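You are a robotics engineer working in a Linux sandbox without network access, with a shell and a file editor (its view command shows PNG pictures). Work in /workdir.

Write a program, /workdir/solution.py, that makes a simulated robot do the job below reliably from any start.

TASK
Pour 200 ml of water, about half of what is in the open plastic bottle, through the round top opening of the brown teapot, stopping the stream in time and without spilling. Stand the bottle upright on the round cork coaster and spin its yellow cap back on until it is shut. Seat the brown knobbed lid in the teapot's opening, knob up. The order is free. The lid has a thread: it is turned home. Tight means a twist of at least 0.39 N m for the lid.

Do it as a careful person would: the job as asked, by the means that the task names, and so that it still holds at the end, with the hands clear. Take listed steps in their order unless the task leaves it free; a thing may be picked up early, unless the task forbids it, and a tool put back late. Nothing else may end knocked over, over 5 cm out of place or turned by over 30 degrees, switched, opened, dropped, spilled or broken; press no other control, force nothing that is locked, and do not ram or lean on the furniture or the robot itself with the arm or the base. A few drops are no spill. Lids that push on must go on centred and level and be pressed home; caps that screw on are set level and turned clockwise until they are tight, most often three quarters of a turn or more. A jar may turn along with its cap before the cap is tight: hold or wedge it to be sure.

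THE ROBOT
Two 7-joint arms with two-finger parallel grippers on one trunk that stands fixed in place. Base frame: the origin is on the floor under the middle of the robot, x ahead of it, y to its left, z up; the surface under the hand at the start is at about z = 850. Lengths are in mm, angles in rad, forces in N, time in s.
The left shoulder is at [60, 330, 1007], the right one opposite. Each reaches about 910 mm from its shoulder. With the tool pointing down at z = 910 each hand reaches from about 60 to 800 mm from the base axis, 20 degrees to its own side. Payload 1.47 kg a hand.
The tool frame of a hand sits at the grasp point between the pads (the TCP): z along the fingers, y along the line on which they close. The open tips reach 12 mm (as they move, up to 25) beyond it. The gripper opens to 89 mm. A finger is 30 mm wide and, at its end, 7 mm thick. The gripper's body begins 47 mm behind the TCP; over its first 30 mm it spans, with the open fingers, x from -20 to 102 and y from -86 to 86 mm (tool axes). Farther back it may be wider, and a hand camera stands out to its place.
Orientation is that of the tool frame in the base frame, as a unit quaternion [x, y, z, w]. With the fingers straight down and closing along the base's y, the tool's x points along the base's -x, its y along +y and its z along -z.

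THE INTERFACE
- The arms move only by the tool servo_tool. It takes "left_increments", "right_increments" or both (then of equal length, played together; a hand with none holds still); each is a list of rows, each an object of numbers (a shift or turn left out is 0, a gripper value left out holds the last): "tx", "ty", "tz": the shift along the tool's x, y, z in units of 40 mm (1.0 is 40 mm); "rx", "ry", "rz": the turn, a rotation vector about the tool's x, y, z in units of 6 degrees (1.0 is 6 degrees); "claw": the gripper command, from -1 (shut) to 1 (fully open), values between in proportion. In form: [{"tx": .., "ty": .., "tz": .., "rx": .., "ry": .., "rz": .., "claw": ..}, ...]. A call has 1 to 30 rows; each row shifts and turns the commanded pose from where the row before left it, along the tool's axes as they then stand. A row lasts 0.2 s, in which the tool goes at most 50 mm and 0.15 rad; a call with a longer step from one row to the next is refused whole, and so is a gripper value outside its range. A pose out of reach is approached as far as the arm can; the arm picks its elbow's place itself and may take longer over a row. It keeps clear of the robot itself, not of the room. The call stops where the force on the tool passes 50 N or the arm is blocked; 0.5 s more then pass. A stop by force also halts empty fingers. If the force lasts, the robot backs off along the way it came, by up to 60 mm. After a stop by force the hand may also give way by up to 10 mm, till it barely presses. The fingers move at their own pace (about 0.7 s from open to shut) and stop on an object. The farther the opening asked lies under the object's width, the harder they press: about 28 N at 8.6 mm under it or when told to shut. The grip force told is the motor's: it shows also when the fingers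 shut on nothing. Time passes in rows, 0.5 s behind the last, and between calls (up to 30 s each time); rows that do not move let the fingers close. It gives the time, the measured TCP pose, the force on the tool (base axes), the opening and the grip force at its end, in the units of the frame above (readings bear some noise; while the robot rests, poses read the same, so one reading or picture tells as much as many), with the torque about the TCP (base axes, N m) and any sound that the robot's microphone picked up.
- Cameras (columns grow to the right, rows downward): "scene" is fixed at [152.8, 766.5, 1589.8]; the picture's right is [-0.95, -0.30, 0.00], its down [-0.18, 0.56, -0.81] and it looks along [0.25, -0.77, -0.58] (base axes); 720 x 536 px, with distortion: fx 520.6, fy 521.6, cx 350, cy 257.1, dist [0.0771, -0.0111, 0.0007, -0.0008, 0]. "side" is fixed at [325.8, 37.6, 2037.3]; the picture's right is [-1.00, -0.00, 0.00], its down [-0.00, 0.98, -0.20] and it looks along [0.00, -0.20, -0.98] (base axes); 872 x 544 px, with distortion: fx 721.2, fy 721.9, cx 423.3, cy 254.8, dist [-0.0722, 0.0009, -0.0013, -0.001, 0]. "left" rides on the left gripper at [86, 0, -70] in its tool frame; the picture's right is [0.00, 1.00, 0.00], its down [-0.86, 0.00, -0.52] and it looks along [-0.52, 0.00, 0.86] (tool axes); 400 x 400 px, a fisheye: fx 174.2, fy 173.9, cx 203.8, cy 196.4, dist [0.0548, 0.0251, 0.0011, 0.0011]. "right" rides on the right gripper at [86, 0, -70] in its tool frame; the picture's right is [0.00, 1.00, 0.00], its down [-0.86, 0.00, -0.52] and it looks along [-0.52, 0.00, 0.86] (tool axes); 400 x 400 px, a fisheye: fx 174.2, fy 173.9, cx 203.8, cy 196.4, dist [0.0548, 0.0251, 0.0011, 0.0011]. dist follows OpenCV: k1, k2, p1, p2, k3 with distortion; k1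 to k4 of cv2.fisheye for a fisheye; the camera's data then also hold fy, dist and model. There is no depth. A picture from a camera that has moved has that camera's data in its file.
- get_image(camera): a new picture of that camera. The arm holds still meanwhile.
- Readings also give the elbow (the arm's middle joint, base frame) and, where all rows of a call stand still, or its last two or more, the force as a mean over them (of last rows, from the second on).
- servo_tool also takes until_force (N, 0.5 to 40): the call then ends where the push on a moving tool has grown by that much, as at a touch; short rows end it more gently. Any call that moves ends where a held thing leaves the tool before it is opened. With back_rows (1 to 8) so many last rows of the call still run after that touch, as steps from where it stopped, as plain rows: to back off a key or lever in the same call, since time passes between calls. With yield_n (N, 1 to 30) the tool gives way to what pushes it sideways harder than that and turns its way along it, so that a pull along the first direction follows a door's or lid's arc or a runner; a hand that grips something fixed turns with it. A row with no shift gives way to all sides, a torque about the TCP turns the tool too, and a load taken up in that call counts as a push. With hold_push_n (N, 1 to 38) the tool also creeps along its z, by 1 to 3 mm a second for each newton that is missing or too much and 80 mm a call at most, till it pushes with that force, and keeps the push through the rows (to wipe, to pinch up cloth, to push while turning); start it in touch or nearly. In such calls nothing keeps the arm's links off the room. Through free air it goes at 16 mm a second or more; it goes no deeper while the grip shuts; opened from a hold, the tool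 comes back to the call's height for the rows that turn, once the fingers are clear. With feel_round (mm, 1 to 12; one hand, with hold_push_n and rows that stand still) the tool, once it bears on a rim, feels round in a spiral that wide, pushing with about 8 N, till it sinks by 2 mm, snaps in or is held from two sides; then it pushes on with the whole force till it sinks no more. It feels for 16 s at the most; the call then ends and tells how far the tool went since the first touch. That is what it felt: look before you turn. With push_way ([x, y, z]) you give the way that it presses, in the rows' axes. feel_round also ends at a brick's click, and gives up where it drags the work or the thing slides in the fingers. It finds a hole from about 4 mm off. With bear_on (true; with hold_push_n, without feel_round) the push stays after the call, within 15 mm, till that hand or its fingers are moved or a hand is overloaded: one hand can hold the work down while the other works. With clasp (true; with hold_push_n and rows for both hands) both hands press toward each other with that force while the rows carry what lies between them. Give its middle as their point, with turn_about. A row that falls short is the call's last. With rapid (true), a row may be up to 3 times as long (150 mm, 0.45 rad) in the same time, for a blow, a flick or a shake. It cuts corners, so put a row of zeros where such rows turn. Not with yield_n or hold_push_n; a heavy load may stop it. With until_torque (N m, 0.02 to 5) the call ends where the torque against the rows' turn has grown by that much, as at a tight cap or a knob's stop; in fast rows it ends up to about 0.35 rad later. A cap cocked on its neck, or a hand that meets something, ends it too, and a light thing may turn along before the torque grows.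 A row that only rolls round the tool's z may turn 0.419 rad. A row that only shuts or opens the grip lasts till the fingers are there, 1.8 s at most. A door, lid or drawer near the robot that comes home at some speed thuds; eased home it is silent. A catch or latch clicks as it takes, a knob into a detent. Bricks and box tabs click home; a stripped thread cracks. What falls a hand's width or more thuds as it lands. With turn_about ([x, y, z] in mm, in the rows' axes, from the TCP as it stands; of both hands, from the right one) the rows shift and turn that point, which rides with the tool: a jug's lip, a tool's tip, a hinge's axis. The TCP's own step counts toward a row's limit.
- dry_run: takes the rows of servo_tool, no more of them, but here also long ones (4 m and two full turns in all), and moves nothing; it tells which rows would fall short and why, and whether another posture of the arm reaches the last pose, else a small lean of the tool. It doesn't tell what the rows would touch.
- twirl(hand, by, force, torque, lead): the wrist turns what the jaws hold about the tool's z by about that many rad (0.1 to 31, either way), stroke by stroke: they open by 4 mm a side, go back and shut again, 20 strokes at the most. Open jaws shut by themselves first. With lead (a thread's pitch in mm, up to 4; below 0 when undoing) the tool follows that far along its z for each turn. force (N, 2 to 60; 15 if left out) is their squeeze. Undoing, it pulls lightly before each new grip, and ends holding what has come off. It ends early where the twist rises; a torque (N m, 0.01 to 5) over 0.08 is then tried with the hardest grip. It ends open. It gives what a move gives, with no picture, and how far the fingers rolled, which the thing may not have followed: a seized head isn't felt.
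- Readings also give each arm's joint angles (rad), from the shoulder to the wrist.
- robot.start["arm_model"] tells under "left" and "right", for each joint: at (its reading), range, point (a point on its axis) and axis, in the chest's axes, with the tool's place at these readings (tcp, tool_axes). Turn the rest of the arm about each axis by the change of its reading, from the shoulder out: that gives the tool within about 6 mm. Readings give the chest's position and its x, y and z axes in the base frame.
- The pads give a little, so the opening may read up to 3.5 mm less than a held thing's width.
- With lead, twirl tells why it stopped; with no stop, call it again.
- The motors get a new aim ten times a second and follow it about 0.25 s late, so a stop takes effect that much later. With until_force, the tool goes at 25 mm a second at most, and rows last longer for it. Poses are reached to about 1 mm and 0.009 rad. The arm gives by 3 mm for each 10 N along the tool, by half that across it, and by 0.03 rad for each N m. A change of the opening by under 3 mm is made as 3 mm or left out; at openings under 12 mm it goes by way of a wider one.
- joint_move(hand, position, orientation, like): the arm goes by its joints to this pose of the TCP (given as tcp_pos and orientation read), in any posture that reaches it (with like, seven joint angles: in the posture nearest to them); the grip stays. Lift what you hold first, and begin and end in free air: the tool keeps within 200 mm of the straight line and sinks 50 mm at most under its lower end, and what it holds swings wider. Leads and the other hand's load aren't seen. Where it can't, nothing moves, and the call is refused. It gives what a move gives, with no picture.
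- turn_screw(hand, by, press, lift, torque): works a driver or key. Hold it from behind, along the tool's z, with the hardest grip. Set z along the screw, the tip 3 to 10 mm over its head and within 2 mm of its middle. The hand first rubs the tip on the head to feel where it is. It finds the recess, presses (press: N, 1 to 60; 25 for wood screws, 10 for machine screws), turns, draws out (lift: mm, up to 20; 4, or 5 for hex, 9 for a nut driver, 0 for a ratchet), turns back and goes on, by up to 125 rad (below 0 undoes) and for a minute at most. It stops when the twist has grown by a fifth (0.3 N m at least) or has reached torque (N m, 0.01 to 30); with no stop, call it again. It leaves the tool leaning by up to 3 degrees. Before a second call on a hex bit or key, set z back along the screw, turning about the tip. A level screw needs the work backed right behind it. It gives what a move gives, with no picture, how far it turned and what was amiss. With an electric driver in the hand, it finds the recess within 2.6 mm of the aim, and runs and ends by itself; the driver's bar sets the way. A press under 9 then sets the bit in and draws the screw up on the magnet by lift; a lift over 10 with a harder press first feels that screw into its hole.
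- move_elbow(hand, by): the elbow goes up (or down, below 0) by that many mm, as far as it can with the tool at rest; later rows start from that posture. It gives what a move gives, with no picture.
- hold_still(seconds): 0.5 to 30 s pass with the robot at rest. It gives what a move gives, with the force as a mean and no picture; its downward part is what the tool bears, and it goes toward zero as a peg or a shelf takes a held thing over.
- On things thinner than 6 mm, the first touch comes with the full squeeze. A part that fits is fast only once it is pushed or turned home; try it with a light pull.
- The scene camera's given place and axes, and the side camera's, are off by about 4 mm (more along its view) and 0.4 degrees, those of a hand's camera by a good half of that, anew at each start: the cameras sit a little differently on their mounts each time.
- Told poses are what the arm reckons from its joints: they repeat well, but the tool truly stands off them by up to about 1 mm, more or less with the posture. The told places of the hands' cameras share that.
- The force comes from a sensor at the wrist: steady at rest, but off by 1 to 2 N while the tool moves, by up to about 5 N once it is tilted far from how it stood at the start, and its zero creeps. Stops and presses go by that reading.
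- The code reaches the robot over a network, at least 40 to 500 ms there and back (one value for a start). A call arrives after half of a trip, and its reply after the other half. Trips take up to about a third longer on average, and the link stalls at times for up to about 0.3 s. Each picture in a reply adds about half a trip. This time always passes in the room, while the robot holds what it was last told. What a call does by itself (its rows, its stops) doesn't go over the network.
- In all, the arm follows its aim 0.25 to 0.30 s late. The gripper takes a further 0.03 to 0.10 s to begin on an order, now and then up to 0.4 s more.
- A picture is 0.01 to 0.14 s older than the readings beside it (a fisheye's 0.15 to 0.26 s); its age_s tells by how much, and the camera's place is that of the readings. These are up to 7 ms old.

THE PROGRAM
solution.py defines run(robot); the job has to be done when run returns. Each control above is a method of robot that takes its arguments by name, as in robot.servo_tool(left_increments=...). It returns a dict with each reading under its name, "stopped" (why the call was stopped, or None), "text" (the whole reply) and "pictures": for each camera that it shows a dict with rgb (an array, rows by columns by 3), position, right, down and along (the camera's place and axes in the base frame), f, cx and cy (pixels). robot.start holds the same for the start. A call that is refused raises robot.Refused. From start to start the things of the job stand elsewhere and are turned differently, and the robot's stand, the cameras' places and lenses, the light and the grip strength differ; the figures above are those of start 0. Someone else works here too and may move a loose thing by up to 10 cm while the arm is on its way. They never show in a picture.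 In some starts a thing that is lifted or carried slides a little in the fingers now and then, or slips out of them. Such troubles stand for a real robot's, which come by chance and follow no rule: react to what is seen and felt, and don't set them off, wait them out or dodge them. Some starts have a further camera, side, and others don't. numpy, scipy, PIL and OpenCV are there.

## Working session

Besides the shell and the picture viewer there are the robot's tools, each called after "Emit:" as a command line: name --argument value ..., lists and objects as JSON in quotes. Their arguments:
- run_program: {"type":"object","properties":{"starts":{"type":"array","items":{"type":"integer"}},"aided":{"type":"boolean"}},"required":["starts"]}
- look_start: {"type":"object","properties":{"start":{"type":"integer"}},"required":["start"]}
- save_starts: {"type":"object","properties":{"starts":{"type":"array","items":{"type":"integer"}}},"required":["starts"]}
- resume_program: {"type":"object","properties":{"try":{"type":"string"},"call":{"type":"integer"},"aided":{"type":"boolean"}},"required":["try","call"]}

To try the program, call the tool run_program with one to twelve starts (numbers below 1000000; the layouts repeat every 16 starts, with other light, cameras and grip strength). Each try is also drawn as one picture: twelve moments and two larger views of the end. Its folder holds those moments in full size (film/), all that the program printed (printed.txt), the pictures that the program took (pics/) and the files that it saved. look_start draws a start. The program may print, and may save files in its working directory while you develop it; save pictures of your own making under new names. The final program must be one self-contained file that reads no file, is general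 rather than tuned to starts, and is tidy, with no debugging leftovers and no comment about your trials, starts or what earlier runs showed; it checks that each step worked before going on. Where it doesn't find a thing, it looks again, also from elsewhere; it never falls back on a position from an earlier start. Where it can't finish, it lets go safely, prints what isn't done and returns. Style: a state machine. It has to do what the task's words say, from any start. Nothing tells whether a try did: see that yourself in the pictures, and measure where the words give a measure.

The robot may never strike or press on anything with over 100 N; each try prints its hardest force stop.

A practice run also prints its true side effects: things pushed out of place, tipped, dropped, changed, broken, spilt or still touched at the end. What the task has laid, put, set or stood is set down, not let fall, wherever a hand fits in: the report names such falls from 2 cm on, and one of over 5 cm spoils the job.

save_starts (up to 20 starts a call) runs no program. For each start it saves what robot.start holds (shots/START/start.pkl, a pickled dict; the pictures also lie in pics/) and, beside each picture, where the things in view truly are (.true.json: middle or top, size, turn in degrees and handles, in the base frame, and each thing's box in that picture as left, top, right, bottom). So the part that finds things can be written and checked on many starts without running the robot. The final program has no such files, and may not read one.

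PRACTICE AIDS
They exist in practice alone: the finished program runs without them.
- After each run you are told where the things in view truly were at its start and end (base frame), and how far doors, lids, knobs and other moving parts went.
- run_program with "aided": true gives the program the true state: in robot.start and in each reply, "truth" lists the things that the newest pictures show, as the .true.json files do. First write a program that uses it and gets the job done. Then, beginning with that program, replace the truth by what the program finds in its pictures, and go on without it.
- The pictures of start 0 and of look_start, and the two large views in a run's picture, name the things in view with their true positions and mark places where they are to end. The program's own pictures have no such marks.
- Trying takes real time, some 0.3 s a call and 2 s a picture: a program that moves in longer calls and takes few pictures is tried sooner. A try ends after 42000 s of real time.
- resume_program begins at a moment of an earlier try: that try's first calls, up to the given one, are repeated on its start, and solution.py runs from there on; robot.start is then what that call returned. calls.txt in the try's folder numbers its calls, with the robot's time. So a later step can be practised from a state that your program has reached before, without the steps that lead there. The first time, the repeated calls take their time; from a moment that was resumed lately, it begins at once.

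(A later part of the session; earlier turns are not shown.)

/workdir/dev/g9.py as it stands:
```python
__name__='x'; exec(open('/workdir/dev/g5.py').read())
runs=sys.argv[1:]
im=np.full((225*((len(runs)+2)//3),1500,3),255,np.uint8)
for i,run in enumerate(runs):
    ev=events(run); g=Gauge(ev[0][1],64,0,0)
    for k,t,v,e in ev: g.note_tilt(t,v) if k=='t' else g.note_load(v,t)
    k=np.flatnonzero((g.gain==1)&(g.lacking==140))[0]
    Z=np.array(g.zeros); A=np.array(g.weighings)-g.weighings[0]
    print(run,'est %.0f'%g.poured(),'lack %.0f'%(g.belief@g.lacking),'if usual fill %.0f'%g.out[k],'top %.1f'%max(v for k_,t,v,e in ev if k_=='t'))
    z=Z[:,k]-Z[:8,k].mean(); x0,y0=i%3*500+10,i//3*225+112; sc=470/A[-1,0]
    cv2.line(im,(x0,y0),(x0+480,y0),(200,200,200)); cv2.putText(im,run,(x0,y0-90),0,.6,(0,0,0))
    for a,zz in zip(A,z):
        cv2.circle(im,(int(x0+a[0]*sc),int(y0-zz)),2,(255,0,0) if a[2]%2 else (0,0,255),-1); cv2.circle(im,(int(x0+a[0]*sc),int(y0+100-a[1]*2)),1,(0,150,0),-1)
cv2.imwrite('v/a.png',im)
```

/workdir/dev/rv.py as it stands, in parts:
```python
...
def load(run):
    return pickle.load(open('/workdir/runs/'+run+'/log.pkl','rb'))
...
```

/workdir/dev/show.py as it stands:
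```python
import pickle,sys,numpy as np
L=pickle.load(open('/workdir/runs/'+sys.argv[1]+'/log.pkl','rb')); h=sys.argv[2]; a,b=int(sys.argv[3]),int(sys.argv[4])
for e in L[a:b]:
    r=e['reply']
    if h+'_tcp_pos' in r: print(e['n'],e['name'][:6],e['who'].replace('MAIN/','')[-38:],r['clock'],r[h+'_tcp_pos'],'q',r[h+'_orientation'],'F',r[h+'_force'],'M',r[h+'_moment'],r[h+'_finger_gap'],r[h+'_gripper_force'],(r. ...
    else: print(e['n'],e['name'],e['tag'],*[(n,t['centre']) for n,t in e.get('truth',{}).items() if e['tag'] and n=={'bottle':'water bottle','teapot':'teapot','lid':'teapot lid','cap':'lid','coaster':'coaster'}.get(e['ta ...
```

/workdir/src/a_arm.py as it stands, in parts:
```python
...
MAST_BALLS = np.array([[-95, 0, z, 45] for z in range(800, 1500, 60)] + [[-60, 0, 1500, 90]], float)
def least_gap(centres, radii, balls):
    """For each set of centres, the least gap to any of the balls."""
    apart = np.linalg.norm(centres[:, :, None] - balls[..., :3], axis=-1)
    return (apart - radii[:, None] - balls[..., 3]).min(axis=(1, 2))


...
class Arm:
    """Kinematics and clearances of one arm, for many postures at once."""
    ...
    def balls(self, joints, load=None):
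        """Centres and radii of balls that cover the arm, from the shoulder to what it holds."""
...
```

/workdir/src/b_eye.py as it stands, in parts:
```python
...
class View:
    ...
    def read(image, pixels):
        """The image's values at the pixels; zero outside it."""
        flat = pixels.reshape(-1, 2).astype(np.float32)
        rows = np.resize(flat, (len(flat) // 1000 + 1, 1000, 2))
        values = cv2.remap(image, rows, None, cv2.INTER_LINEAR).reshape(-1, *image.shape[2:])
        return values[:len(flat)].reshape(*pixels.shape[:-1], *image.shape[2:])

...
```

Emit:
run_program --starts '[210,218,208,220,224,225,226,227,228,229,230,231]'

```text
start 210: the program ran to its end; ended at 497 s after 289 calls; force stops 0; side effects: none; picture: runs/028_start210/film.png
truly, at the start (base frame, mm): water bottle middle [256.0, 122.0, 956.0], turned -62.0 degrees; teapot middle [421.0, -190.0, 909.0], turned 13.0 degrees; coaster middle [346.0, 436.0, 853.0], turned 30.0 degrees; teapot lid middle [201.0, -32.0, 870.0], turned 174.0 degrees; lid middle [280.0, 0.0, 856.0], turned -90.0 degrees; rubber stamp middle [480.0, 150.0, 889.0], turned -80.0 degrees; ink pad middle [530.0, 300.0, 858.0], turned -90.0 degrees
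truly, at the end (base frame, mm): water bottle middle [342.0, 431.0, 962.0], turned -120.0 degrees; teapot middle [423.0, -191.0, 909.0], turned 9.0 degrees; coaster middle [345.0, 436.0, 853.0], turned 30.0 degrees; teapot lid middle [425.0, -188.0, 979.0], turned -49.0 degrees; lid middle [342.0, 431.0, 1066.0], turned 162.0 degrees; ink pad middle [530.0, 300.0, 858.0], turned -90.0 degrees; rubber stamp middle [480.0, 150.0, 889.0], turned -80.0 degrees; printer feed button middle [707.0, 320.0, 937.0], slid to -0.0 (shut 0.0, open 3.0)
truly, parts that move: back blue clip turns from 0 (shut) to 160 (open) degrees: 160 at the start, 160 to 160 on the way, 160 at the end; front blue clip turns from 0 (shut) to 160 (open) degrees: 160 at the start, 160 to 160 on the way, 160 at the end; printer feed button slides from 0 (shut) to 3 (open) mm: -0 at the start, -0 to -0 on the way, -0 at the end
  STOP 183 MAIN/steady_bottle/perch/move stopped in row 12 (left hand): the held thing left the tool; the commanded pose is now the measured one
  HEARD 183 MAIN/steady_bottle/perch/move thud
steady_bottle: stopped in row 12 (left hand): the held thing left the tool; the commanded pose is now the measured one
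flip_cap: the cap lay open side up
poured about 202 ml
at {'teapot': [425.0, -189.0], 'bottle': [341.0, 435.0], 'lid': [202.0, -32.0], 'coaster': [344.0, 433.0], 'cap': [249.0, 292.0]} spout 190 rolled [6.999, 5.027] t 497

start 218: the program ran to its end; ended at 356 s after 232 calls; force stops 0; side effects: none; picture: runs/028_start218/film.png
truly, at the start (base frame, mm): water bottle middle [199.0, 225.0, 956.0], turned 166.0 degrees; teapot middle [539.0, -192.0, 909.0], turned 178.0 degrees; coaster middle [341.0, 153.0, 853.0], turned 49.0 degrees; teapot lid middle [339.0, -184.0, 870.0], turned 29.0 degrees; lid middle [280.0, -50.0, 856.0], turned -90.0 degrees; rubber stamp middle [480.0, 100.0, 889.0], turned -80.0 degrees; ink pad middle [530.0, 250.0, 858.0], turned -90.0 degrees
truly, at the end (base frame, mm): water bottle middle [340.0, 157.0, 962.0], turned 125.0 degrees; teapot middle [538.0, -193.0, 909.0], turned 176.0 degrees; coaster middle [341.0, 153.0, 853.0], turned 49.0 degrees; teapot lid middle [535.0, -190.0, 979.0], turned 155.0 degrees; lid middle [340.0, 157.0, 1066.0], turned 120.0 degrees; rubber stamp middle [480.0, 100.0, 889.0], turned -80.0 degrees; ink pad middle [530.0, 250.0, 858.0], turned -90.0 degrees; binder clip middle [600.0, 70.0, 858.0], turned -60.0 degrees; printer feed button middle [707.0, 270.0, 937.0], slid to -0.0 (shut 0.0, open 3.0); pen middle [670.0, 140.0, 855.0], turned -20.0 degrees; voucher card middle [618.0, -50.0, 850.0], turned -87.0 degrees
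truly, parts that move: back blue clip turns from 0 (shut) to 160 (open) degrees: 160 at the start, 160 to 160 on the way, 160 at the end; front blue clip turns from 0 (shut) to 160 (open) degrees: 160 at the start, 160 to 160 on the way, 160 at the end; printer feed button slides from 0 (shut) to 3 (open) mm: -0 at the start, -0 to -0 on the way, -0 at the end
poured about 205 ml
at {'teapot': [535.0, -192.0], 'bottle': [339.0, 157.0], 'lid': [340.0, -184.0], 'coaster': [339.0, 154.0], 'cap': [280.0, -50.0]} spout 180 rolled [6.999, 4.573] t 356

start 208: the program ran to its end; ended at 465 s after 249 calls; force stops 0; side effects: none; picture: runs/028_start208/film.png
truly, at the start (base frame, mm): water bottle middle [279.0, -22.0, 956.0], turned -131.0 degrees; teapot middle [620.0, -264.0, 909.0], turned 5.0 degrees; coaster middle [376.0, 262.0, 853.0], turned -24.0 degrees; teapot lid middle [418.0, -127.0, 870.0], turned 160.0 degrees; rubber stamp middle [530.0, 50.0, 889.0], turned -80.0 degrees; lid middle [330.0, -100.0, 856.0], turned -90.0 degrees; ink pad middle [580.0, 200.0, 858.0], turned -90.0 degrees; binder clip middle [650.0, 20.0, 858.0], turned -60.0 degrees
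truly, at the end (base frame, mm): water bottle middle [372.0, 263.0, 962.0], turned -125.0 degrees; teapot middle [620.0, -264.0, 909.0], turned 5.0 degrees; coaster middle [376.0, 263.0, 853.0], turned -24.0 degrees; teapot lid middle [624.0, -262.0, 979.0], turned -79.0 degrees; lid middle [372.0, 263.0, 1066.0], turned -171.0 degrees; rubber stamp middle [530.0, 50.0, 889.0], turned -80.0 degrees; ink pad middle [580.0, 200.0, 858.0], turned -90.0 degrees; printer feed button middle [757.0, 220.0, 937.0], slid to -0.0 (shut 0.0, open 3.0); binder clip middle [650.0, 20.0, 858.0], turned -60.0 degrees
truly, parts that move: back blue clip turns from 0 (shut) to 160 (open) degrees: 160 at the start, 160 to 160 on the way, 160 at the end; front blue clip turns from 0 (shut) to 160 (open) degrees: 160 at the start, 160 to 160 on the way, 160 at the end; printer feed button slides from 0 (shut) to 3 (open) mm: -0 at the start, -0 to -0 on the way, -0 at the end
check_cap: the bottle is not in the middle of the coaster
poured about 204 ml
at {'teapot': [623.0, -264.0], 'bottle': [373.0, 262.0], 'lid': [417.0, -127.0], 'coaster': [373.0, 262.0], 'cap': [329.0, -101.0]} spout 190 rolled [6.999, 5.236] t 465

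start 220: the program ran to its end; ended at 395 s after 237 calls; force stops 0; side effects: none; picture: runs/028_start220/film.png
truly, at the start (base frame, mm): water bottle middle [496.0, -10.0, 956.0], turned -6.0 degrees; teapot middle [661.0, -180.0, 909.0], turned 2.0 degrees; coaster middle [381.0, 287.0, 853.0], turned 174.0 degrees; teapot lid middle [259.0, -188.0, 870.0], turned -79.0 degrees; rubber stamp middle [530.0, 100.0, 889.0], turned -80.0 degrees; lid middle [330.0, -50.0, 856.0], turned -90.0 degrees; ink pad middle [580.0, 250.0, 858.0], turned -90.0 degrees; binder clip middle [650.0, 70.0, 858.0], turned -60.0 degrees
truly, at the end (base frame, mm): water bottle middle [381.0, 291.0, 962.0], turned 30.0 degrees; teapot middle [661.0, -180.0, 909.0], turned 1.0 degrees; coaster middle [381.0, 287.0, 853.0], turned 174.0 degrees; teapot lid middle [663.0, -180.0, 979.0], turned 83.0 degrees; lid middle [381.0, 291.0, 1066.0], turned -161.0 degrees; rubber stamp middle [530.0, 100.0, 889.0], turned -80.0 degrees; ink pad middle [580.0, 250.0, 858.0], turned -90.0 degrees; binder clip middle [650.0, 70.0, 858.0], turned -60.0 degrees; printer feed button middle [757.0, 270.0, 937.0], slid to -0.0 (shut 0.0, open 3.0)
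truly, parts that move: back blue clip turns from 0 (shut) to 160 (open) degrees: 160 at the start, 160 to 160 on the way, 160 at the end; printer feed button slides from 0 (shut) to 3 (open) mm: -0 at the start, -0 to -0 on the way, -0 at the end; front blue clip turns from 0 (shut) to 160 (open) degrees: 160 at the start, 160 to 160 on the way, 160 at the end
poured about 207 ml
at {'teapot': [664.0, -180.0], 'bottle': [382.0, 292.0], 'lid': [259.0, -188.0], 'coaster': [379.0, 289.0], 'cap': [330.0, -51.0]} spout 180 rolled [6.999, 4.538] t 395

start 224: the program ran to its end; ended at 569 s after 343 calls; force stops 0; side effects: none; picture: runs/028_start224/film.png
truly, at the start (base frame, mm): water bottle middle [279.0, -22.0, 956.0], turned -131.0 degrees; teapot middle [620.0, -264.0, 909.0], turned 5.0 degrees; coaster middle [376.0, 262.0, 853.0], turned -24.0 degrees; teapot lid middle [418.0, -127.0, 870.0], turned 160.0 degrees; lid middle [330.0, -100.0, 856.0], turned -90.0 degrees; rubber stamp middle [530.0, 50.0, 889.0], turned -80.0 degrees
truly, at the end (base frame, mm): water bottle middle [372.0, 263.0, 962.0], turned -135.0 degrees; teapot middle [621.0, -264.0, 909.0], turned 4.0 degrees; coaster middle [376.0, 262.0, 853.0], turned -24.0 degrees; teapot lid middle [623.0, -265.0, 979.0], turned 144.0 degrees; lid middle [372.0, 263.0, 1066.0], turned 25.0 degrees; rubber stamp middle [530.0, 50.0, 889.0], turned -80.0 degrees; ink pad middle [580.0, 200.0, 858.0], turned -90.0 degrees
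truly, parts that move: back blue clip turns from 0 (shut) to 160 (open) degrees: 160 at the start, 160 to 160 on the way, 160 at the end; front blue clip turns from 0 (shut) to 160 (open) degrees: 160 at the start, 160 to 160 on the way, 160 at the end; printer feed button slides from 0 (shut) to 3 (open) mm: -0 at the start, -0 to -0 on the way, -0 at the end
take_lid: the lid is not where it was
  STOP 200 MAIN/steady_bottle/perch/move stopped in row 10 (left hand): the held thing left the tool; the commanded pose is now the measured one
  HEARD 200 MAIN/steady_bottle/perch/move thud
steady_bottle: stopped in row 10 (left hand): the held thing left the tool; the commanded pose is now the measured one
flip_cap: the cap lay open side up
flip_cap: the cap lay open side up
poured about 198 ml
at {'teapot': [624.0, -265.0], 'bottle': [372.0, 268.0], 'lid': [450.0, -212.0], 'coaster': [373.0, 263.0], 'cap': [332.0, -101.0]} spout 190 rolled [6.999, 4.538] t 569

start 225: the program ran to its end; ended at 387 s after 226 calls; force stops 0; side effects: none; picture: runs/028_start225/film.png
truly, at the start (base frame, mm): water bottle middle [479.0, -7.0, 956.0], turned 112.0 degrees; teapot middle [516.0, -204.0, 909.0], turned -176.0 degrees; coaster middle [236.0, 340.0, 853.0], turned -137.0 degrees; teapot lid middle [254.0, -292.0, 870.0], turned 2.0 degrees; rubber stamp middle [480.0, 100.0, 889.0], turned -80.0 degrees; lid middle [280.0, -50.0, 856.0], turned -90.0 degrees; ink pad middle [530.0, 250.0, 858.0], turned -90.0 degrees; binder clip middle [600.0, 70.0, 858.0], turned -60.0 degrees; stapled receipt bundle middle [341.0, -430.0, 865.0], turned -95.0 degrees
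truly, at the end (base frame, mm): water bottle middle [235.0, 339.0, 962.0], turned -150.0 degrees; teapot middle [515.0, -206.0, 909.0], turned -177.0 degrees; coaster middle [236.0, 340.0, 853.0], turned -137.0 degrees; teapot lid middle [513.0, -203.0, 979.0], turned 91.0 degrees; lid middle [235.0, 339.0, 1066.0], turned -115.0 degrees; ink pad middle [530.0, 250.0, 858.0], turned -90.0 degrees; rubber stamp middle [480.0, 100.0, 889.0], turned -80.0 degrees
truly, parts that move: back blue clip turns from 0 (shut) to 160 (open) degrees: 160 at the start, 160 to 160 on the way, 160 at the end; front blue clip turns from 0 (shut) to 160 (open) degrees: 160 at the start, 160 to 160 on the way, 160 at the end; printer feed button slides from 0 (shut) to 3 (open) mm: -0 at the start, -0 to -0 on the way, -0 at the end
poured about 201 ml
at {'teapot': [512.0, -205.0], 'bottle': [234.0, 339.0], 'lid': [253.0, -292.0], 'coaster': [235.0, 337.0], 'cap': [278.0, -50.0]} spout 0 rolled [6.999, 4.573] t 387

start 226: the program ran to its end; ended at 384 s after 226 calls; force stops 0; side effects: none; picture: runs/028_start226/film.png
truly, at the start (base frame, mm): water bottle middle [256.0, 122.0, 956.0], turned -62.0 degrees; teapot middle [421.0, -190.0, 909.0], turned 13.0 degrees; coaster middle [346.0, 436.0, 853.0], turned 30.0 degrees; teapot lid middle [201.0, -32.0, 870.0], turned 174.0 degrees; rubber stamp middle [480.0, 150.0, 889.0], turned -80.0 degrees; ink pad middle [530.0, 300.0, 858.0], turned -90.0 degrees; lid middle [280.0, 0.0, 856.0], turned -90.0 degrees
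truly, at the end (base frame, mm): water bottle middle [345.0, 437.0, 962.0], turned -121.0 degrees; teapot middle [422.0, -189.0, 909.0], turned 12.0 degrees; coaster middle [346.0, 436.0, 853.0], turned 30.0 degrees; teapot lid middle [423.0, -186.0, 979.0], turned -75.0 degrees; lid middle [345.0, 437.0, 1066.0], turned 174.0 degrees; ink pad middle [530.0, 300.0, 858.0], turned -90.0 degrees; rubber stamp middle [480.0, 150.0, 889.0], turned -80.0 degrees; printer feed button middle [707.0, 320.0, 937.0], slid to -0.0 (shut 0.0, open 3.0)
truly, parts that move: front blue clip turns from 0 (shut) to 160 (open) degrees: 160 at the start, 160 to 160 on the way, 160 at the end; back blue clip turns from 0 (shut) to 160 (open) degrees: 160 at the start, 160 to 160 on the way, 160 at the end; printer feed button slides from 0 (shut) to 3 (open) mm: -0 at the start, -0 to -0 on the way, -0 at the end
poured about 200 ml
at {'teapot': [424.0, -190.0], 'bottle': [344.0, 439.0], 'lid': [201.0, -32.0], 'coaster': [344.0, 439.0], 'cap': [279.0, -1.0]} spout 190 rolled [6.999, 4.416] t 384

start 227: the program ran to its end; ended at 405 s after 217 calls; force stops 0; side effects: none; picture: runs/028_start227/film.png
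truly, at the start (base frame, mm): water bottle middle [360.0, 66.0, 956.0], turned 87.0 degrees; teapot middle [536.0, -224.0, 909.0], turned -84.0 degrees; coaster middle [320.0, 372.0, 853.0], turned 7.0 degrees; teapot lid middle [281.0, -252.0, 870.0], turned 148.0 degrees; lid middle [330.0, -100.0, 856.0], turned -90.0 degrees; rubber stamp middle [530.0, 50.0, 889.0], turned -80.0 degrees; ink pad middle [580.0, 200.0, 858.0], turned -90.0 degrees
truly, at the end (base frame, mm): water bottle middle [319.0, 365.0, 962.0], turned 75.0 degrees; teapot middle [535.0, -224.0, 909.0], turned -85.0 degrees; coaster middle [320.0, 372.0, 853.0], turned 7.0 degrees; teapot lid middle [535.0, -226.0, 979.0], turned -2.0 degrees; lid middle [319.0, 365.0, 1066.0], turned -101.0 degrees; ink pad middle [580.0, 200.0, 858.0], turned -90.0 degrees; rubber stamp middle [530.0, 50.0, 889.0], turned -80.0 degrees
truly, parts that move: back blue clip turns from 0 (shut) to 160 (open) degrees: 160 at the start, 160 to 160 on the way, 160 at the end; front blue clip turns from 0 (shut) to 160 (open) degrees: 160 at the start, 160 to 160 on the way, 160 at the end; printer feed button slides from 0 (shut) to 3 (open) mm: -0 at the start, -0 to -0 on the way, -0 at the end
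poured about 209 ml
at {'teapot': [536.0, -227.0], 'bottle': [318.0, 367.0], 'lid': [281.0, -252.0], 'coaster': [317.0, 369.0], 'cap': [329.0, -100.0]} spout 100 rolled [6.999, 4.538] t 405

start 228: the program ran to its end; ended at 347 s after 227 calls; force stops 0; side effects: none; picture: runs/028_start228/film.png
truly, at the start (base frame, mm): water bottle middle [228.0, -94.0, 956.0], turned -94.0 degrees; teapot middle [509.0, -216.0, 909.0], turned 87.0 degrees; coaster middle [302.0, 409.0, 853.0], turned -156.0 degrees; teapot lid middle [361.0, -233.0, 870.0], turned -72.0 degrees; lid middle [330.0, -50.0, 856.0], turned -90.0 degrees; stapled receipt bundle middle [391.0, -430.0, 865.0], turned -95.0 degrees; front blue clip middle [276.0, -493.0, 905.0], turned to 160.0 degrees (shut 0.0, open 160.0); clear plastic box middle [388.0, -497.0, 891.0], turned -92.0 degrees
truly, at the end (base frame, mm): water bottle middle [303.0, 407.0, 962.0], turned -106.0 degrees; teapot middle [508.0, -216.0, 909.0], turned 86.0 degrees; coaster middle [301.0, 409.0, 853.0], turned -156.0 degrees; teapot lid middle [508.0, -214.0, 979.0], turned 66.0 degrees; lid middle [303.0, 407.0, 1066.0], turned -152.0 degrees; ink pad middle [580.0, 250.0, 858.0], turned -90.0 degrees; rubber stamp middle [530.0, 100.0, 889.0], turned -80.0 degrees
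truly, parts that move: front blue clip turns from 0 (shut) to 160 (open) degrees: 160 at the start, 160 to 160 on the way, 160 at the end; back blue clip turns from 0 (shut) to 160 (open) degrees: 160 at the start, 160 to 160 on the way, 160 at the end; printer feed button slides from 0 (shut) to 3 (open) mm: -0 at the start, -0 to -0 on the way, -0 at the end; left bar cupboard door turns from 0 (shut) to 108 (open) degrees: 0 at the start, 0 to 0 on the way, 0 at the end
poured about 197 ml
at {'teapot': [509.0, -212.0], 'bottle': [299.0, 412.0], 'lid': [361.0, -233.0], 'coaster': [303.0, 404.0], 'cap': [329.0, -51.0]} spout 270 rolled [6.999, 4.538] t 347

start 229: the program ran to its end; ended at 349 s after 219 calls; force stops 0; side effects: none; picture: runs/028_start229/film.png
truly, at the start (base frame, mm): water bottle middle [184.0, 67.0, 956.0], turned 13.0 degrees; teapot middle [623.0, -327.0, 909.0], turned -90.0 degrees; coaster middle [283.0, 195.0, 853.0], turned 29.0 degrees; teapot lid middle [267.0, -339.0, 870.0], turned 8.0 degrees; rubber stamp middle [480.0, 50.0, 889.0], turned -80.0 degrees; ink pad middle [530.0, 200.0, 858.0], turned -90.0 degrees; lid middle [280.0, -100.0, 856.0], turned -90.0 degrees; binder clip middle [600.0, 20.0, 858.0], turned -60.0 degrees; pen middle [670.0, 90.0, 855.0], turned -20.0 degrees; printer feed button middle [707.0, 220.0, 937.0], slid to -0.0 (shut 0.0, open 3.0); voucher card middle [618.0, -100.0, 850.0], turned -87.0 degrees
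truly, at the end (base frame, mm): water bottle middle [282.0, 195.0, 962.0], turned -29.0 degrees; teapot middle [623.0, -327.0, 909.0], turned -90.0 degrees; coaster middle [283.0, 195.0, 853.0], turned 29.0 degrees; teapot lid middle [624.0, -329.0, 979.0], turned 171.0 degrees; lid middle [282.0, 195.0, 1066.0], turned -158.0 degrees; rubber stamp middle [480.0, 50.0, 889.0], turned -80.0 degrees; ink pad middle [530.0, 200.0, 858.0], turned -90.0 degrees; binder clip middle [600.0, 20.0, 858.0], turned -60.0 degrees
truly, parts that move: printer feed button slides from 0 (shut) to 3 (open) mm: -0 at the start, -0 to -0 on the way, -0 at the end; back blue clip turns from 0 (shut) to 160 (open) degrees: 160 at the start, 160 to 160 on the way, 160 at the end; front blue clip turns from 0 (shut) to 160 (open) degrees: 160 at the start, 160 to 160 on the way, 160 at the end
poured about 197 ml
at {'teapot': [623.0, -330.0], 'bottle': [281.0, 195.0], 'lid': [267.0, -340.0], 'coaster': [281.0, 195.0], 'cap': [280.0, -100.0]} spout 90 rolled [6.999, 4.922] t 349

start 230: the program ran to its end; ended at 472 s after 261 calls; force stops 0; side effects: none; picture: runs/028_start230/film.png
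truly, at the start (base frame, mm): water bottle middle [268.0, 100.0, 956.0], turned -171.0 degrees; teapot middle [687.0, -234.0, 909.0], turned 176.0 degrees; coaster middle [256.0, 236.0, 853.0], turned -26.0 degrees; teapot lid middle [367.0, -213.0, 870.0], turned -83.0 degrees; lid middle [330.0, -50.0, 856.0], turned -90.0 degrees; stapled receipt bundle middle [391.0, -430.0, 865.0], turned -95.0 degrees; front blue clip middle [276.0, -493.0, 905.0], turned to 160.0 degrees (shut 0.0, open 160.0)
truly, at the end (base frame, mm): water bottle middle [256.0, 239.0, 962.0], turned 164.0 degrees; teapot middle [687.0, -234.0, 909.0], turned 176.0 degrees; coaster middle [257.0, 237.0, 853.0], turned -26.0 degrees; teapot lid middle [685.0, -234.0, 979.0], turned -30.0 degrees; lid middle [256.0, 239.0, 1066.0], turned -108.0 degrees; rubber stamp middle [530.0, 100.0, 889.0], turned -80.0 degrees; ink pad middle [580.0, 250.0, 858.0], turned -90.0 degrees
truly, parts that move: front blue clip turns from 0 (shut) to 160 (open) degrees: 160 at the start, 160 to 160 on the way, 160 at the end; back blue clip turns from 0 (shut) to 160 (open) degrees: 160 at the start, 160 to 160 on the way, 160 at the end
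take_lid: the lid is not where it was
take_lid: something is in the way of the fingers
take_lid: something is in the way of the fingers
poured about 201 ml
at {'teapot': [684.0, -234.0], 'bottle': [256.0, 238.0], 'lid': [304.0, -230.0], 'coaster': [257.0, 236.0], 'cap': [329.0, -52.0]} spout 0 rolled [6.999, 4.52] t 472

start 231: the program ran to its end; ended at 368 s after 222 calls; force stops 0; side effects: none; picture: runs/028_start231/film.png
truly, at the start (base frame, mm): water bottle middle [347.0, 101.0, 956.0], turned -60.0 degrees; teapot middle [471.0, -179.0, 909.0], turned -108.0 degrees; coaster middle [203.0, 336.0, 853.0], turned 108.0 degrees; teapot lid middle [206.0, -71.0, 870.0], turned 179.0 degrees; rubber stamp middle [480.0, 100.0, 889.0], turned -80.0 degrees; ink pad middle [530.0, 250.0, 858.0], turned -90.0 degrees; lid middle [280.0, -50.0, 856.0], turned -90.0 degrees
truly, at the end (base frame, mm): water bottle middle [206.0, 340.0, 962.0], turned -16.0 degrees; teapot middle [471.0, -179.0, 909.0], turned -108.0 degrees; coaster middle [203.0, 336.0, 853.0], turned 108.0 degrees; teapot lid middle [469.0, -184.0, 979.0], turned -42.0 degrees; lid middle [206.0, 340.0, 1066.0], turned 162.0 degrees; ink pad middle [530.0, 250.0, 858.0], turned -90.0 degrees; rubber stamp middle [480.0, 100.0, 889.0], turned -80.0 degrees
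truly, parts that move: back blue clip turns from 0 (shut) to 160 (open) degrees: 160 at the start, 160 to 160 on the way, 160 at the end; front blue clip turns from 0 (shut) to 160 (open) degrees: 160 at the start, 160 to 160 on the way, 160 at the end; printer feed button slides from 0 (shut) to 3 (open) mm: -0 at the start, -0 to -0 on the way, -0 at the end
poured about 199 ml
at {'teapot': [469.0, -184.0], 'bottle': [199.0, 344.0], 'lid': [206.0, -71.0], 'coaster': [204.0, 337.0], 'cap': [280.0, -49.0]} spout 70 rolled [6.999, 4.573] t 368
```

```bash
cd /workdir && export OMP_NUM_THREADS=1 && python3 dev/g9.py $(cd runs; ls -d 028_*) && python3 dev/show.py 028_start230 right 118 178 | grep "take_lid" | sed 's/q \[[^]]*\]//' | cut -c1-190; grep take_lid runs/028_start230/fits.txt
```

```text
028_start208 est 204 lack 135 if usual fill 200 top 88.1
028_start210 est 202 lack 140 if usual fill 202 top 88.4
028_start218 est 205 lack 138 if usual fill 204 top 88.3
028_start220 est 207 lack 142 if usual fill 208 top 88.4
028_start224 est 198 lack 144 if usual fill 202 top 88.3
028_start225 est 201 lack 134 if usual fill 194 top 87.6
028_start226 est 200 lack 137 if usual fill 197 top 88.2
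028_start227 est 209 lack 144 if usual fill 214 top 88.8
028_start228 est 197 lack 149 if usual fill 205 top 88.9
028_start229 est 197 lack 142 if usual fill 199 top 88.2
028_start230 est 201 lack 137 if usual fill 199 top 88.0
028_start231 est 199 lack 144 if usual fill 203 top 88.2
122 servo_ take_lid/hover_over/jaws 174.6 [281.3, 166.7, 1190.1]  F [-0.2, -0.3, -0.4] M [0.04, 0.03, -0.06] 60.0 0.0  
123 joint_ take_lid/hover_over/swing_to/swing 178.8 [366.1, -212.0, 1190.4]  F [-0.3, 0.4, -0.1] M [-0.06, -0.04, 0.01] 60.0 0.1  
124 servo_ take_lid/hover_over/centre_on/move 181.3 [366.4, -211.1, 970.3]  F [-0.4, 0.1, -0.1] M [-0.02, -0.06, 0.01] 60.0 0.0  
126 servo_ take_lid/hover_over/centre_on/move 188.0 [365.7, -211.4, 969.4]  F [-0.4, -0.3, 0.3] M [0.04, -0.06, 0.0] 60.0 0.1  
128 servo_ take_lid/hover_over/move 189.8 [367.9, -213.2, 928.8]  F [-0.2, 0.0, 0.3] M [0.01, -0.03, 0.0] 60.0 0.0  
135 servo_ take_lid/hover_over/jaws 196.6 [367.1, -213.1, 1189.9]  F [0.0, -0.2, 0.1] M [0.01, 0.0, 0.01] 60.0 0.0  
136 joint_ take_lid/hover_over/swing_to/swing 199.4 [302.8, -232.7, 1189.5]  F [-0.3, -0.2, 0.0] M [0.03, -0.03, 0.0] 60.0 0.1  
137 servo_ take_lid/hover_over/centre_on/move 201.8 [303.2, -232.4, 970.0]  F [-0.6, -0.4, 0.2] M [0.05, -0.08, 0.01] 60.0 0.0  
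139 servo_ take_lid/hover_over/centre_on/move 208.5 [303.3, -232.5, 970.5]  F [0.0, -0.3, -0.2] M [0.03, -0.01, 0.0] 60.0 0.0  
141 servo_ take_lid/hover_over/move 210.3 [303.2, -230.7, 928.7]  F [-0.2, -0.3, 0.2] M [0.03, -0.03, 0.01] 60.0 0.0  
143 servo_ take_lid/pinch/touch_down 213.1 [304.7, -229.6, 905.6]  F [-0.5, 0.0, 0.0] M [-0.01, -0.08, 0.0] 60.0 0.0  
149 servo_ take_lid/hover_over/jaws 219.1 [304.0, -230.3, 1190.3]  F [-0.4, -0.1, 0.0] M [0.01, -0.06, 0.01] 60.0 0.0  
150 joint_ take_lid/hover_over/swing_to/swing 225.1 [303.6, -230.2, 1189.8]  F [-0.4, 0.0, 0.0] M [-0.01, -0.06, 0.01] 60.0 0.1  
151 servo_ take_lid/hover_over/centre_on/move 227.5 [303.7, -230.3, 970.1]  F [-0.3, 0.1, 0.3] M [-0.02, -0.04, 0.01] 60.0 0.1  
153 servo_ take_lid/hover_over/centre_on/move 234.2 [303.7, -229.8, 969.9]  F [-0.6, -0.1, 0.2] M [0.0, -0.08, 0.01] 60.0 0.0  
155 servo_ take_lid/hover_over/move 236.0 [304.4, -229.7, 929.0]  F [-0.2, 0.0, 0.2] M [-0.01, -0.03, 0.01] 60.0 0.1  
157 servo_ take_lid/pinch/touch_down 238.8 [303.9, -230.2, 906.7]  F [-0.3, 0.1, 0.3] M [-0.03, -0.05, 0.01] 60.0 0.0  
163 servo_ take_lid/hover_over/jaws 244.6 [360.1, -206.6, 1189.7]  F [-0.1, -0.3, -0.1] M [0.04, -0.02, 0.01] 60.0 0.2  
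164 joint_ take_lid/hover_over/swing_to/swing 251.1 [303.7, -229.9, 1190.3]  F [-0.1, 0.1, -0.2] M [-0.01, -0.01, 0.01] 60.0 0.0  
165 servo_ take_lid/hover_over/centre_on/move 252.7 [303.3, -229.9, 1099.4]  F [-0.2, -0.2, 0.2] M [0.02, -0.02, 0.01] 60.0 0.0  
167 servo_ take_lid/hover_over/centre_on/move 259.4 [304.2, -229.5, 1099.8]  F [-0.2, -0.1, 0.2] M [0.01, -0.02, 0.01] 60.0 0.0  
169 servo_ take_lid/hover_over/move 261.8 [304.1, -231.2, 928.8]  F [-0.1, -0.3, 0.4] M [0.03, 0.0, 0.01] 60.0 0.0  
171 servo_ take_lid/pinch/touch_down 264.7 [304.4, -230.2, 901.3]  F [-0.5, -0.2, 0.6] M [0.02, -0.07, 0.0] 60.0 0.0  
172 servo_ take_lid/pinch/settle/move 265.9 [304.4, -230.2, 898.8]  F [-0.1, -0.1, -0.1] M [0.01, -0.02, 0.01] 60.0 0.2  
174 servo_ take_lid/pinch/grip/jaws 267.6 [304.4, -230.3, 898.8]  F [-0.3, -0.2, -0.1] M [0.01, -0.04, 0.01] 19.6 27.7  
175 servo_ take_lid/pinch/move 269.0 [304.3, -229.4, 914.1]  F [-0.2, 0.0, -1.0] M [0.0, -0.02, 0.0] 19.6 28.3  
125 take_lid/hover_over/centre_on lid [369.3, -210.0, 850.0] 0.85 3.7
127 take_lid/hover_over/centre_on lid [365.5, -216.4, 850.0] 0.85 4.9
129 take_lid/hover_over lid [346.4, -230.8, 850.0] 0.09 27.4
138 take_lid/hover_over/centre_on lid [301.9, -233.1, 850.0] 0.86 1.2
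140 take_lid/hover_over/centre_on lid [305.7, -227.1, 850.0] 0.86 6.2
142 take_lid/hover_over lid [306.1, -226.7, 850.0] 0.86 4.1
152 take_lid/hover_over/centre_on lid [301.9, -233.1, 850.0] 0.86 3.5
154 take_lid/hover_over/centre_on lid [305.7, -226.7, 850.0] 0.86 3.9
156 take_lid/hover_over lid [306.1, -226.9, 850.0] 0.86 3.7
166 take_lid/hover_over/centre_on lid [302.7, -233.7, 850.0] 0.84 3.9
168 take_lid/hover_over/centre_on lid [305.7, -226.5, 850.0] 0.85 3.9
170 take_lid/hover_over lid [306.1, -226.7, 850.0] 0.84 3.9
173 take_lid/pinch lid [306.1, -226.7, 850.0] 0.83 3.9
```

View /workdir/v/a.png

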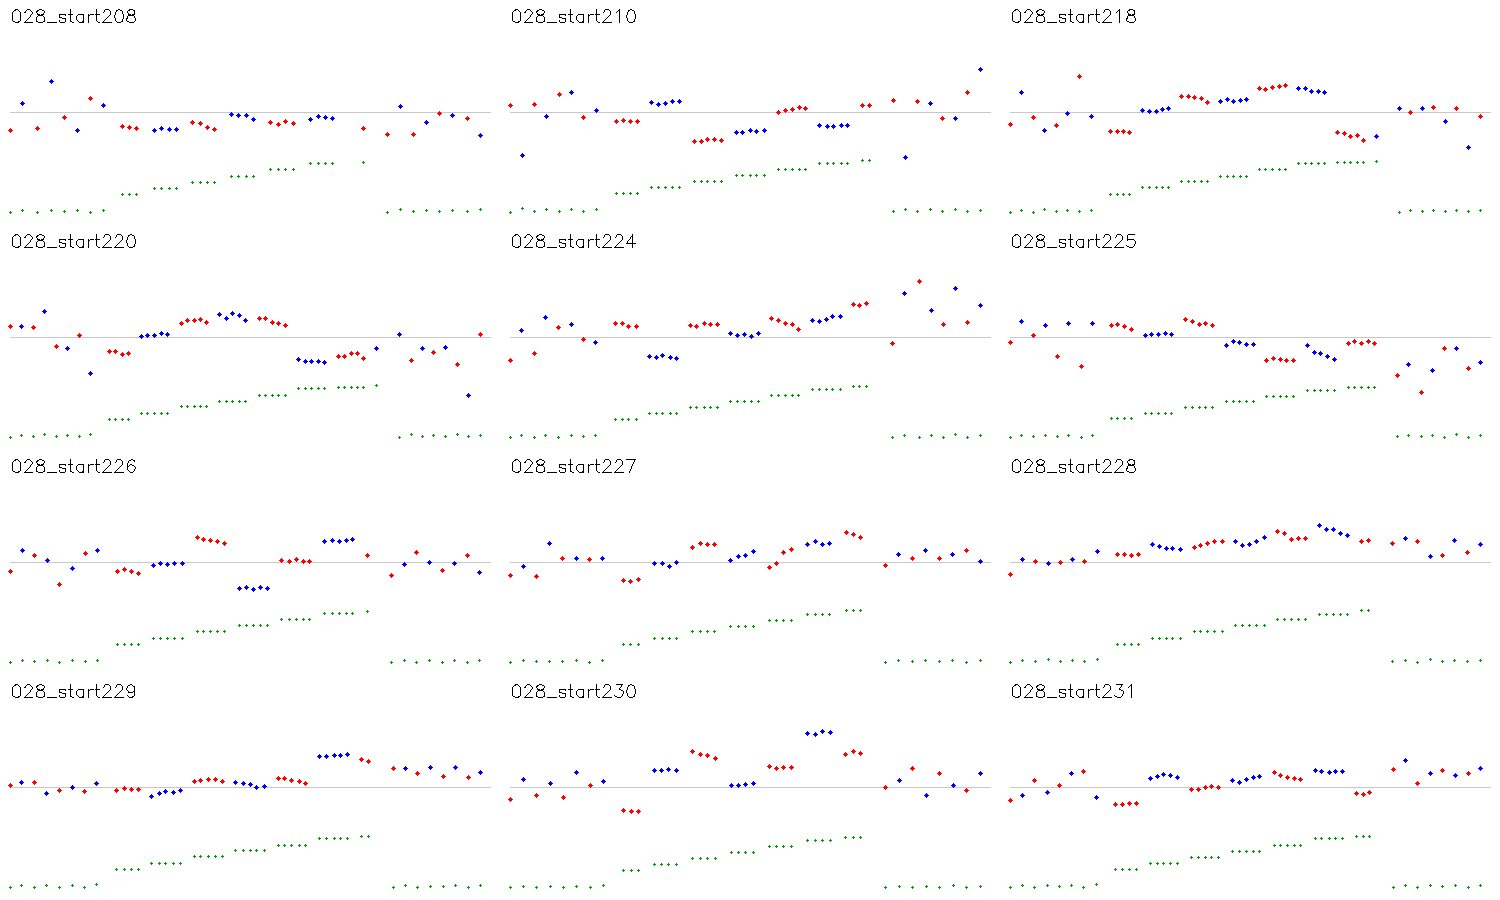

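```bash
cd /workdir && python3 - <<'E'
import pickle,glob,numpy as np
L=pickle.load(open('runs/028_start230/log.pkl','rb'))
e=[e for e in L if e['n']==143][0]; print(e['reply']['text'][:700]); print([round(r['tz']*40,1) for r in e['args']['right_increments']])
from scipy.spatial.transform import Rotation as R
out={}
for f in sorted(glob.glob('runs/02[58]_*/log.pkl')):
    L=pickle.load(open(f,'rb'))
    for p,e in zip(L[1:],L[2:]):
        if e['who'].endswith('touch_down') and not e['reply']['stopped']:
            h='left' if 'left_increments' in e['args'] else 'right'
            goal=p['now'][h+'_tcp_pos'][2]-40*sum(r['tz'] for r in e['args'][h+'_increments'])
            out.setdefault(e['who'].split('/')[-2],[]).append(round(e['now'][h+'_tcp_pos'][2]-goal,1))
for k,v in out.items(): print(k,sorted(v))
E
cat src/*.py > v/final.py; awk 'length>118{print FILENAME": "FNR": "length}' src/*.py; python3 - <<'E'
import ast,re
s=open('/workdir/v/final.py').read(); t=ast.parse(s)
names=set()
for n in ast.walk(t):
    if isinstance(n,(ast.FunctionDef,ast.ClassDef)): names.add(n.name)
    if isinstance(n,ast.Name) and isinstance(n.ctx,ast.Store): names.add(n.id)
    if isinstance(n,ast.Attribute) and isinstance(n.ctx,ast.Store): names.add(n.attr)
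print('once:',[n for n in names if len(re.findall(r'\b%s\b'%n,s))<2])
for f in ast.walk(t):
    if isinstance(f,ast.FunctionDef):
        st={n.id for n in ast.walk(f) if isinstance(n,ast.Name) and isinstance(n.ctx,ast.Store)}|{a.arg for a in f.args.args}
        ld={n.id for n in ast.walk(f) if isinstance(n,ast.Name) and isinstance(n.ctx,ast.Load)}
        if st-ld-{'_','self'}: print(f.name,st-ld)
E
```

```text
clock: 213.1
left_tcp_pos: [259.9, 519.9, 1289.9]
left_orientation: [0.499, 0.867, 0.0, 0.001]
left_force: [0.0, 0.2, 0.0]
left_moment: [-0.01, -0.01, 0.01]
left_finger_gap: 88.8
left_gripper_force: 0.0
left_joint angles: [-0.016, -0.438, -0.412, 1.417, -0.199, 2.121, 1.6]
left_elbow: [-20.9, 349.9, 1293.2]
right_tcp_pos: [304.7, -229.6, 905.6]
right_orientation: [0.866, 0.5, 0.0, 0.0]
right_force: [-0.5, 0.0, 0.0]
right_moment: [-0.01, -0.08, 0.0]
right_finger_gap: 60.0
right_gripper_force: 0.0
right_joint angles: [2.105, 1.644, -2.138, 2.681, 1.084, 1.88, -1.679]
right_elbow: [-52.1, -54.0, 1013.9]
right hand out of reach, approached as far as the arm can: row 8 (row 8: the arm would meet 
[1.5, 3.6, 3.6, 3.6, 3.6, 3.6, 3.6, 3.6, 1.8]
pinch [-0.8, -0.6, -0.5, -0.5, -0.4, -0.3, -0.3, -0.3, -0.2, -0.2, -0.1, -0.1, -0.1, -0.0, 0.0, -0.0, -0.0, -0.0, 0.1, 0.1, 0.1, 0.1, 0.1, 0.1, 0.2, 0.2, 0.2, 0.3, 0.3, 0.3, 0.3, 0.3, 0.3, 0.4, 0.4, 0.4, 0.4, 0.5, 0.5, 0.5, 0.5, 0.5, 0.5, 0.5, 0.5, 0.6, 0.6, 0.6, 0.6, 0.7, 0.7, 0.8, 0.8, 1.2, 1.3, 5.6, 6.7]
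turn_cap_over [-9.8, -9.6, -9.6, -9.0, -2.6, -2.6, -2.4]
src/b_eye.py: 137: 122
src/d_plan.py: 101: 122
src/d_plan.py: 140: 119
src/e_hands.py: 139: 119
src/e_hands.py: 184: 121
src/e_hands.py: 188: 119
once: []
```

```bash
cd /workdir && python3 - <<'E'
import pickle,glob,numpy as np
exec(''.join(open(f).read() for f in sorted(glob.glob('src/*.py'))))
for f in sorted(glob.glob('runs/02[3578]_*/log.pkl')):
    L=pickle.load(open(f,'rb'))
    for e in L[1:]:
        t=e['reply'].get('text','')
        if 'out of reach' in t:
            h='right' if 'right hand out' in t else 'left'; arm=Arm(L[0]['reply'],h); q=np.array(e['now'][h+'_joint angles']); c,r=arm.balls(q)
            print(f[5:-8],e['n'],e['who'][5:],t[t.index('out of reach')+45:][:170].replace('\n',' '),q,'stand gap %.0f'%least_gap(c[:,6:],r[6:],arm.stand)[0], 'own %.0f'%least_gap(c[:,9:],r[9:],np.column_stack([c[0,:4],r[:4]]))[0],'elbow-mast %.0f'%least_gap(c[:,2:7],r[2:7],MAST_BALLS)[0])
E
```

```text
028_start230 143 take_lid/pinch/touch_down n: row 8 (row 8: the arm would meet the robot's body; short by 3.0 mm and 0.0 rad) right joints allow a turn about the tool's z of: [0.0, 0.0] chest position: [-0.1, 0.1, [ 2.105  1.644 -2.138  2.681  1.084  1.88  -1.679] stand gap 55 own 98 elbow-mast -31
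028_start230 157 take_lid/pinch/touch_down n: row 8 (row 8: the arm would meet the robot's body; short by 4.0 mm and 0.0 rad) right joints allow a turn about the tool's z of: [0.0, 0.0] chest position: [-0.1, 0.1, [ 2.105  1.639 -2.14   2.676  1.075  1.88  -1.682] stand gap 55 own 98 elbow-mast -30
```

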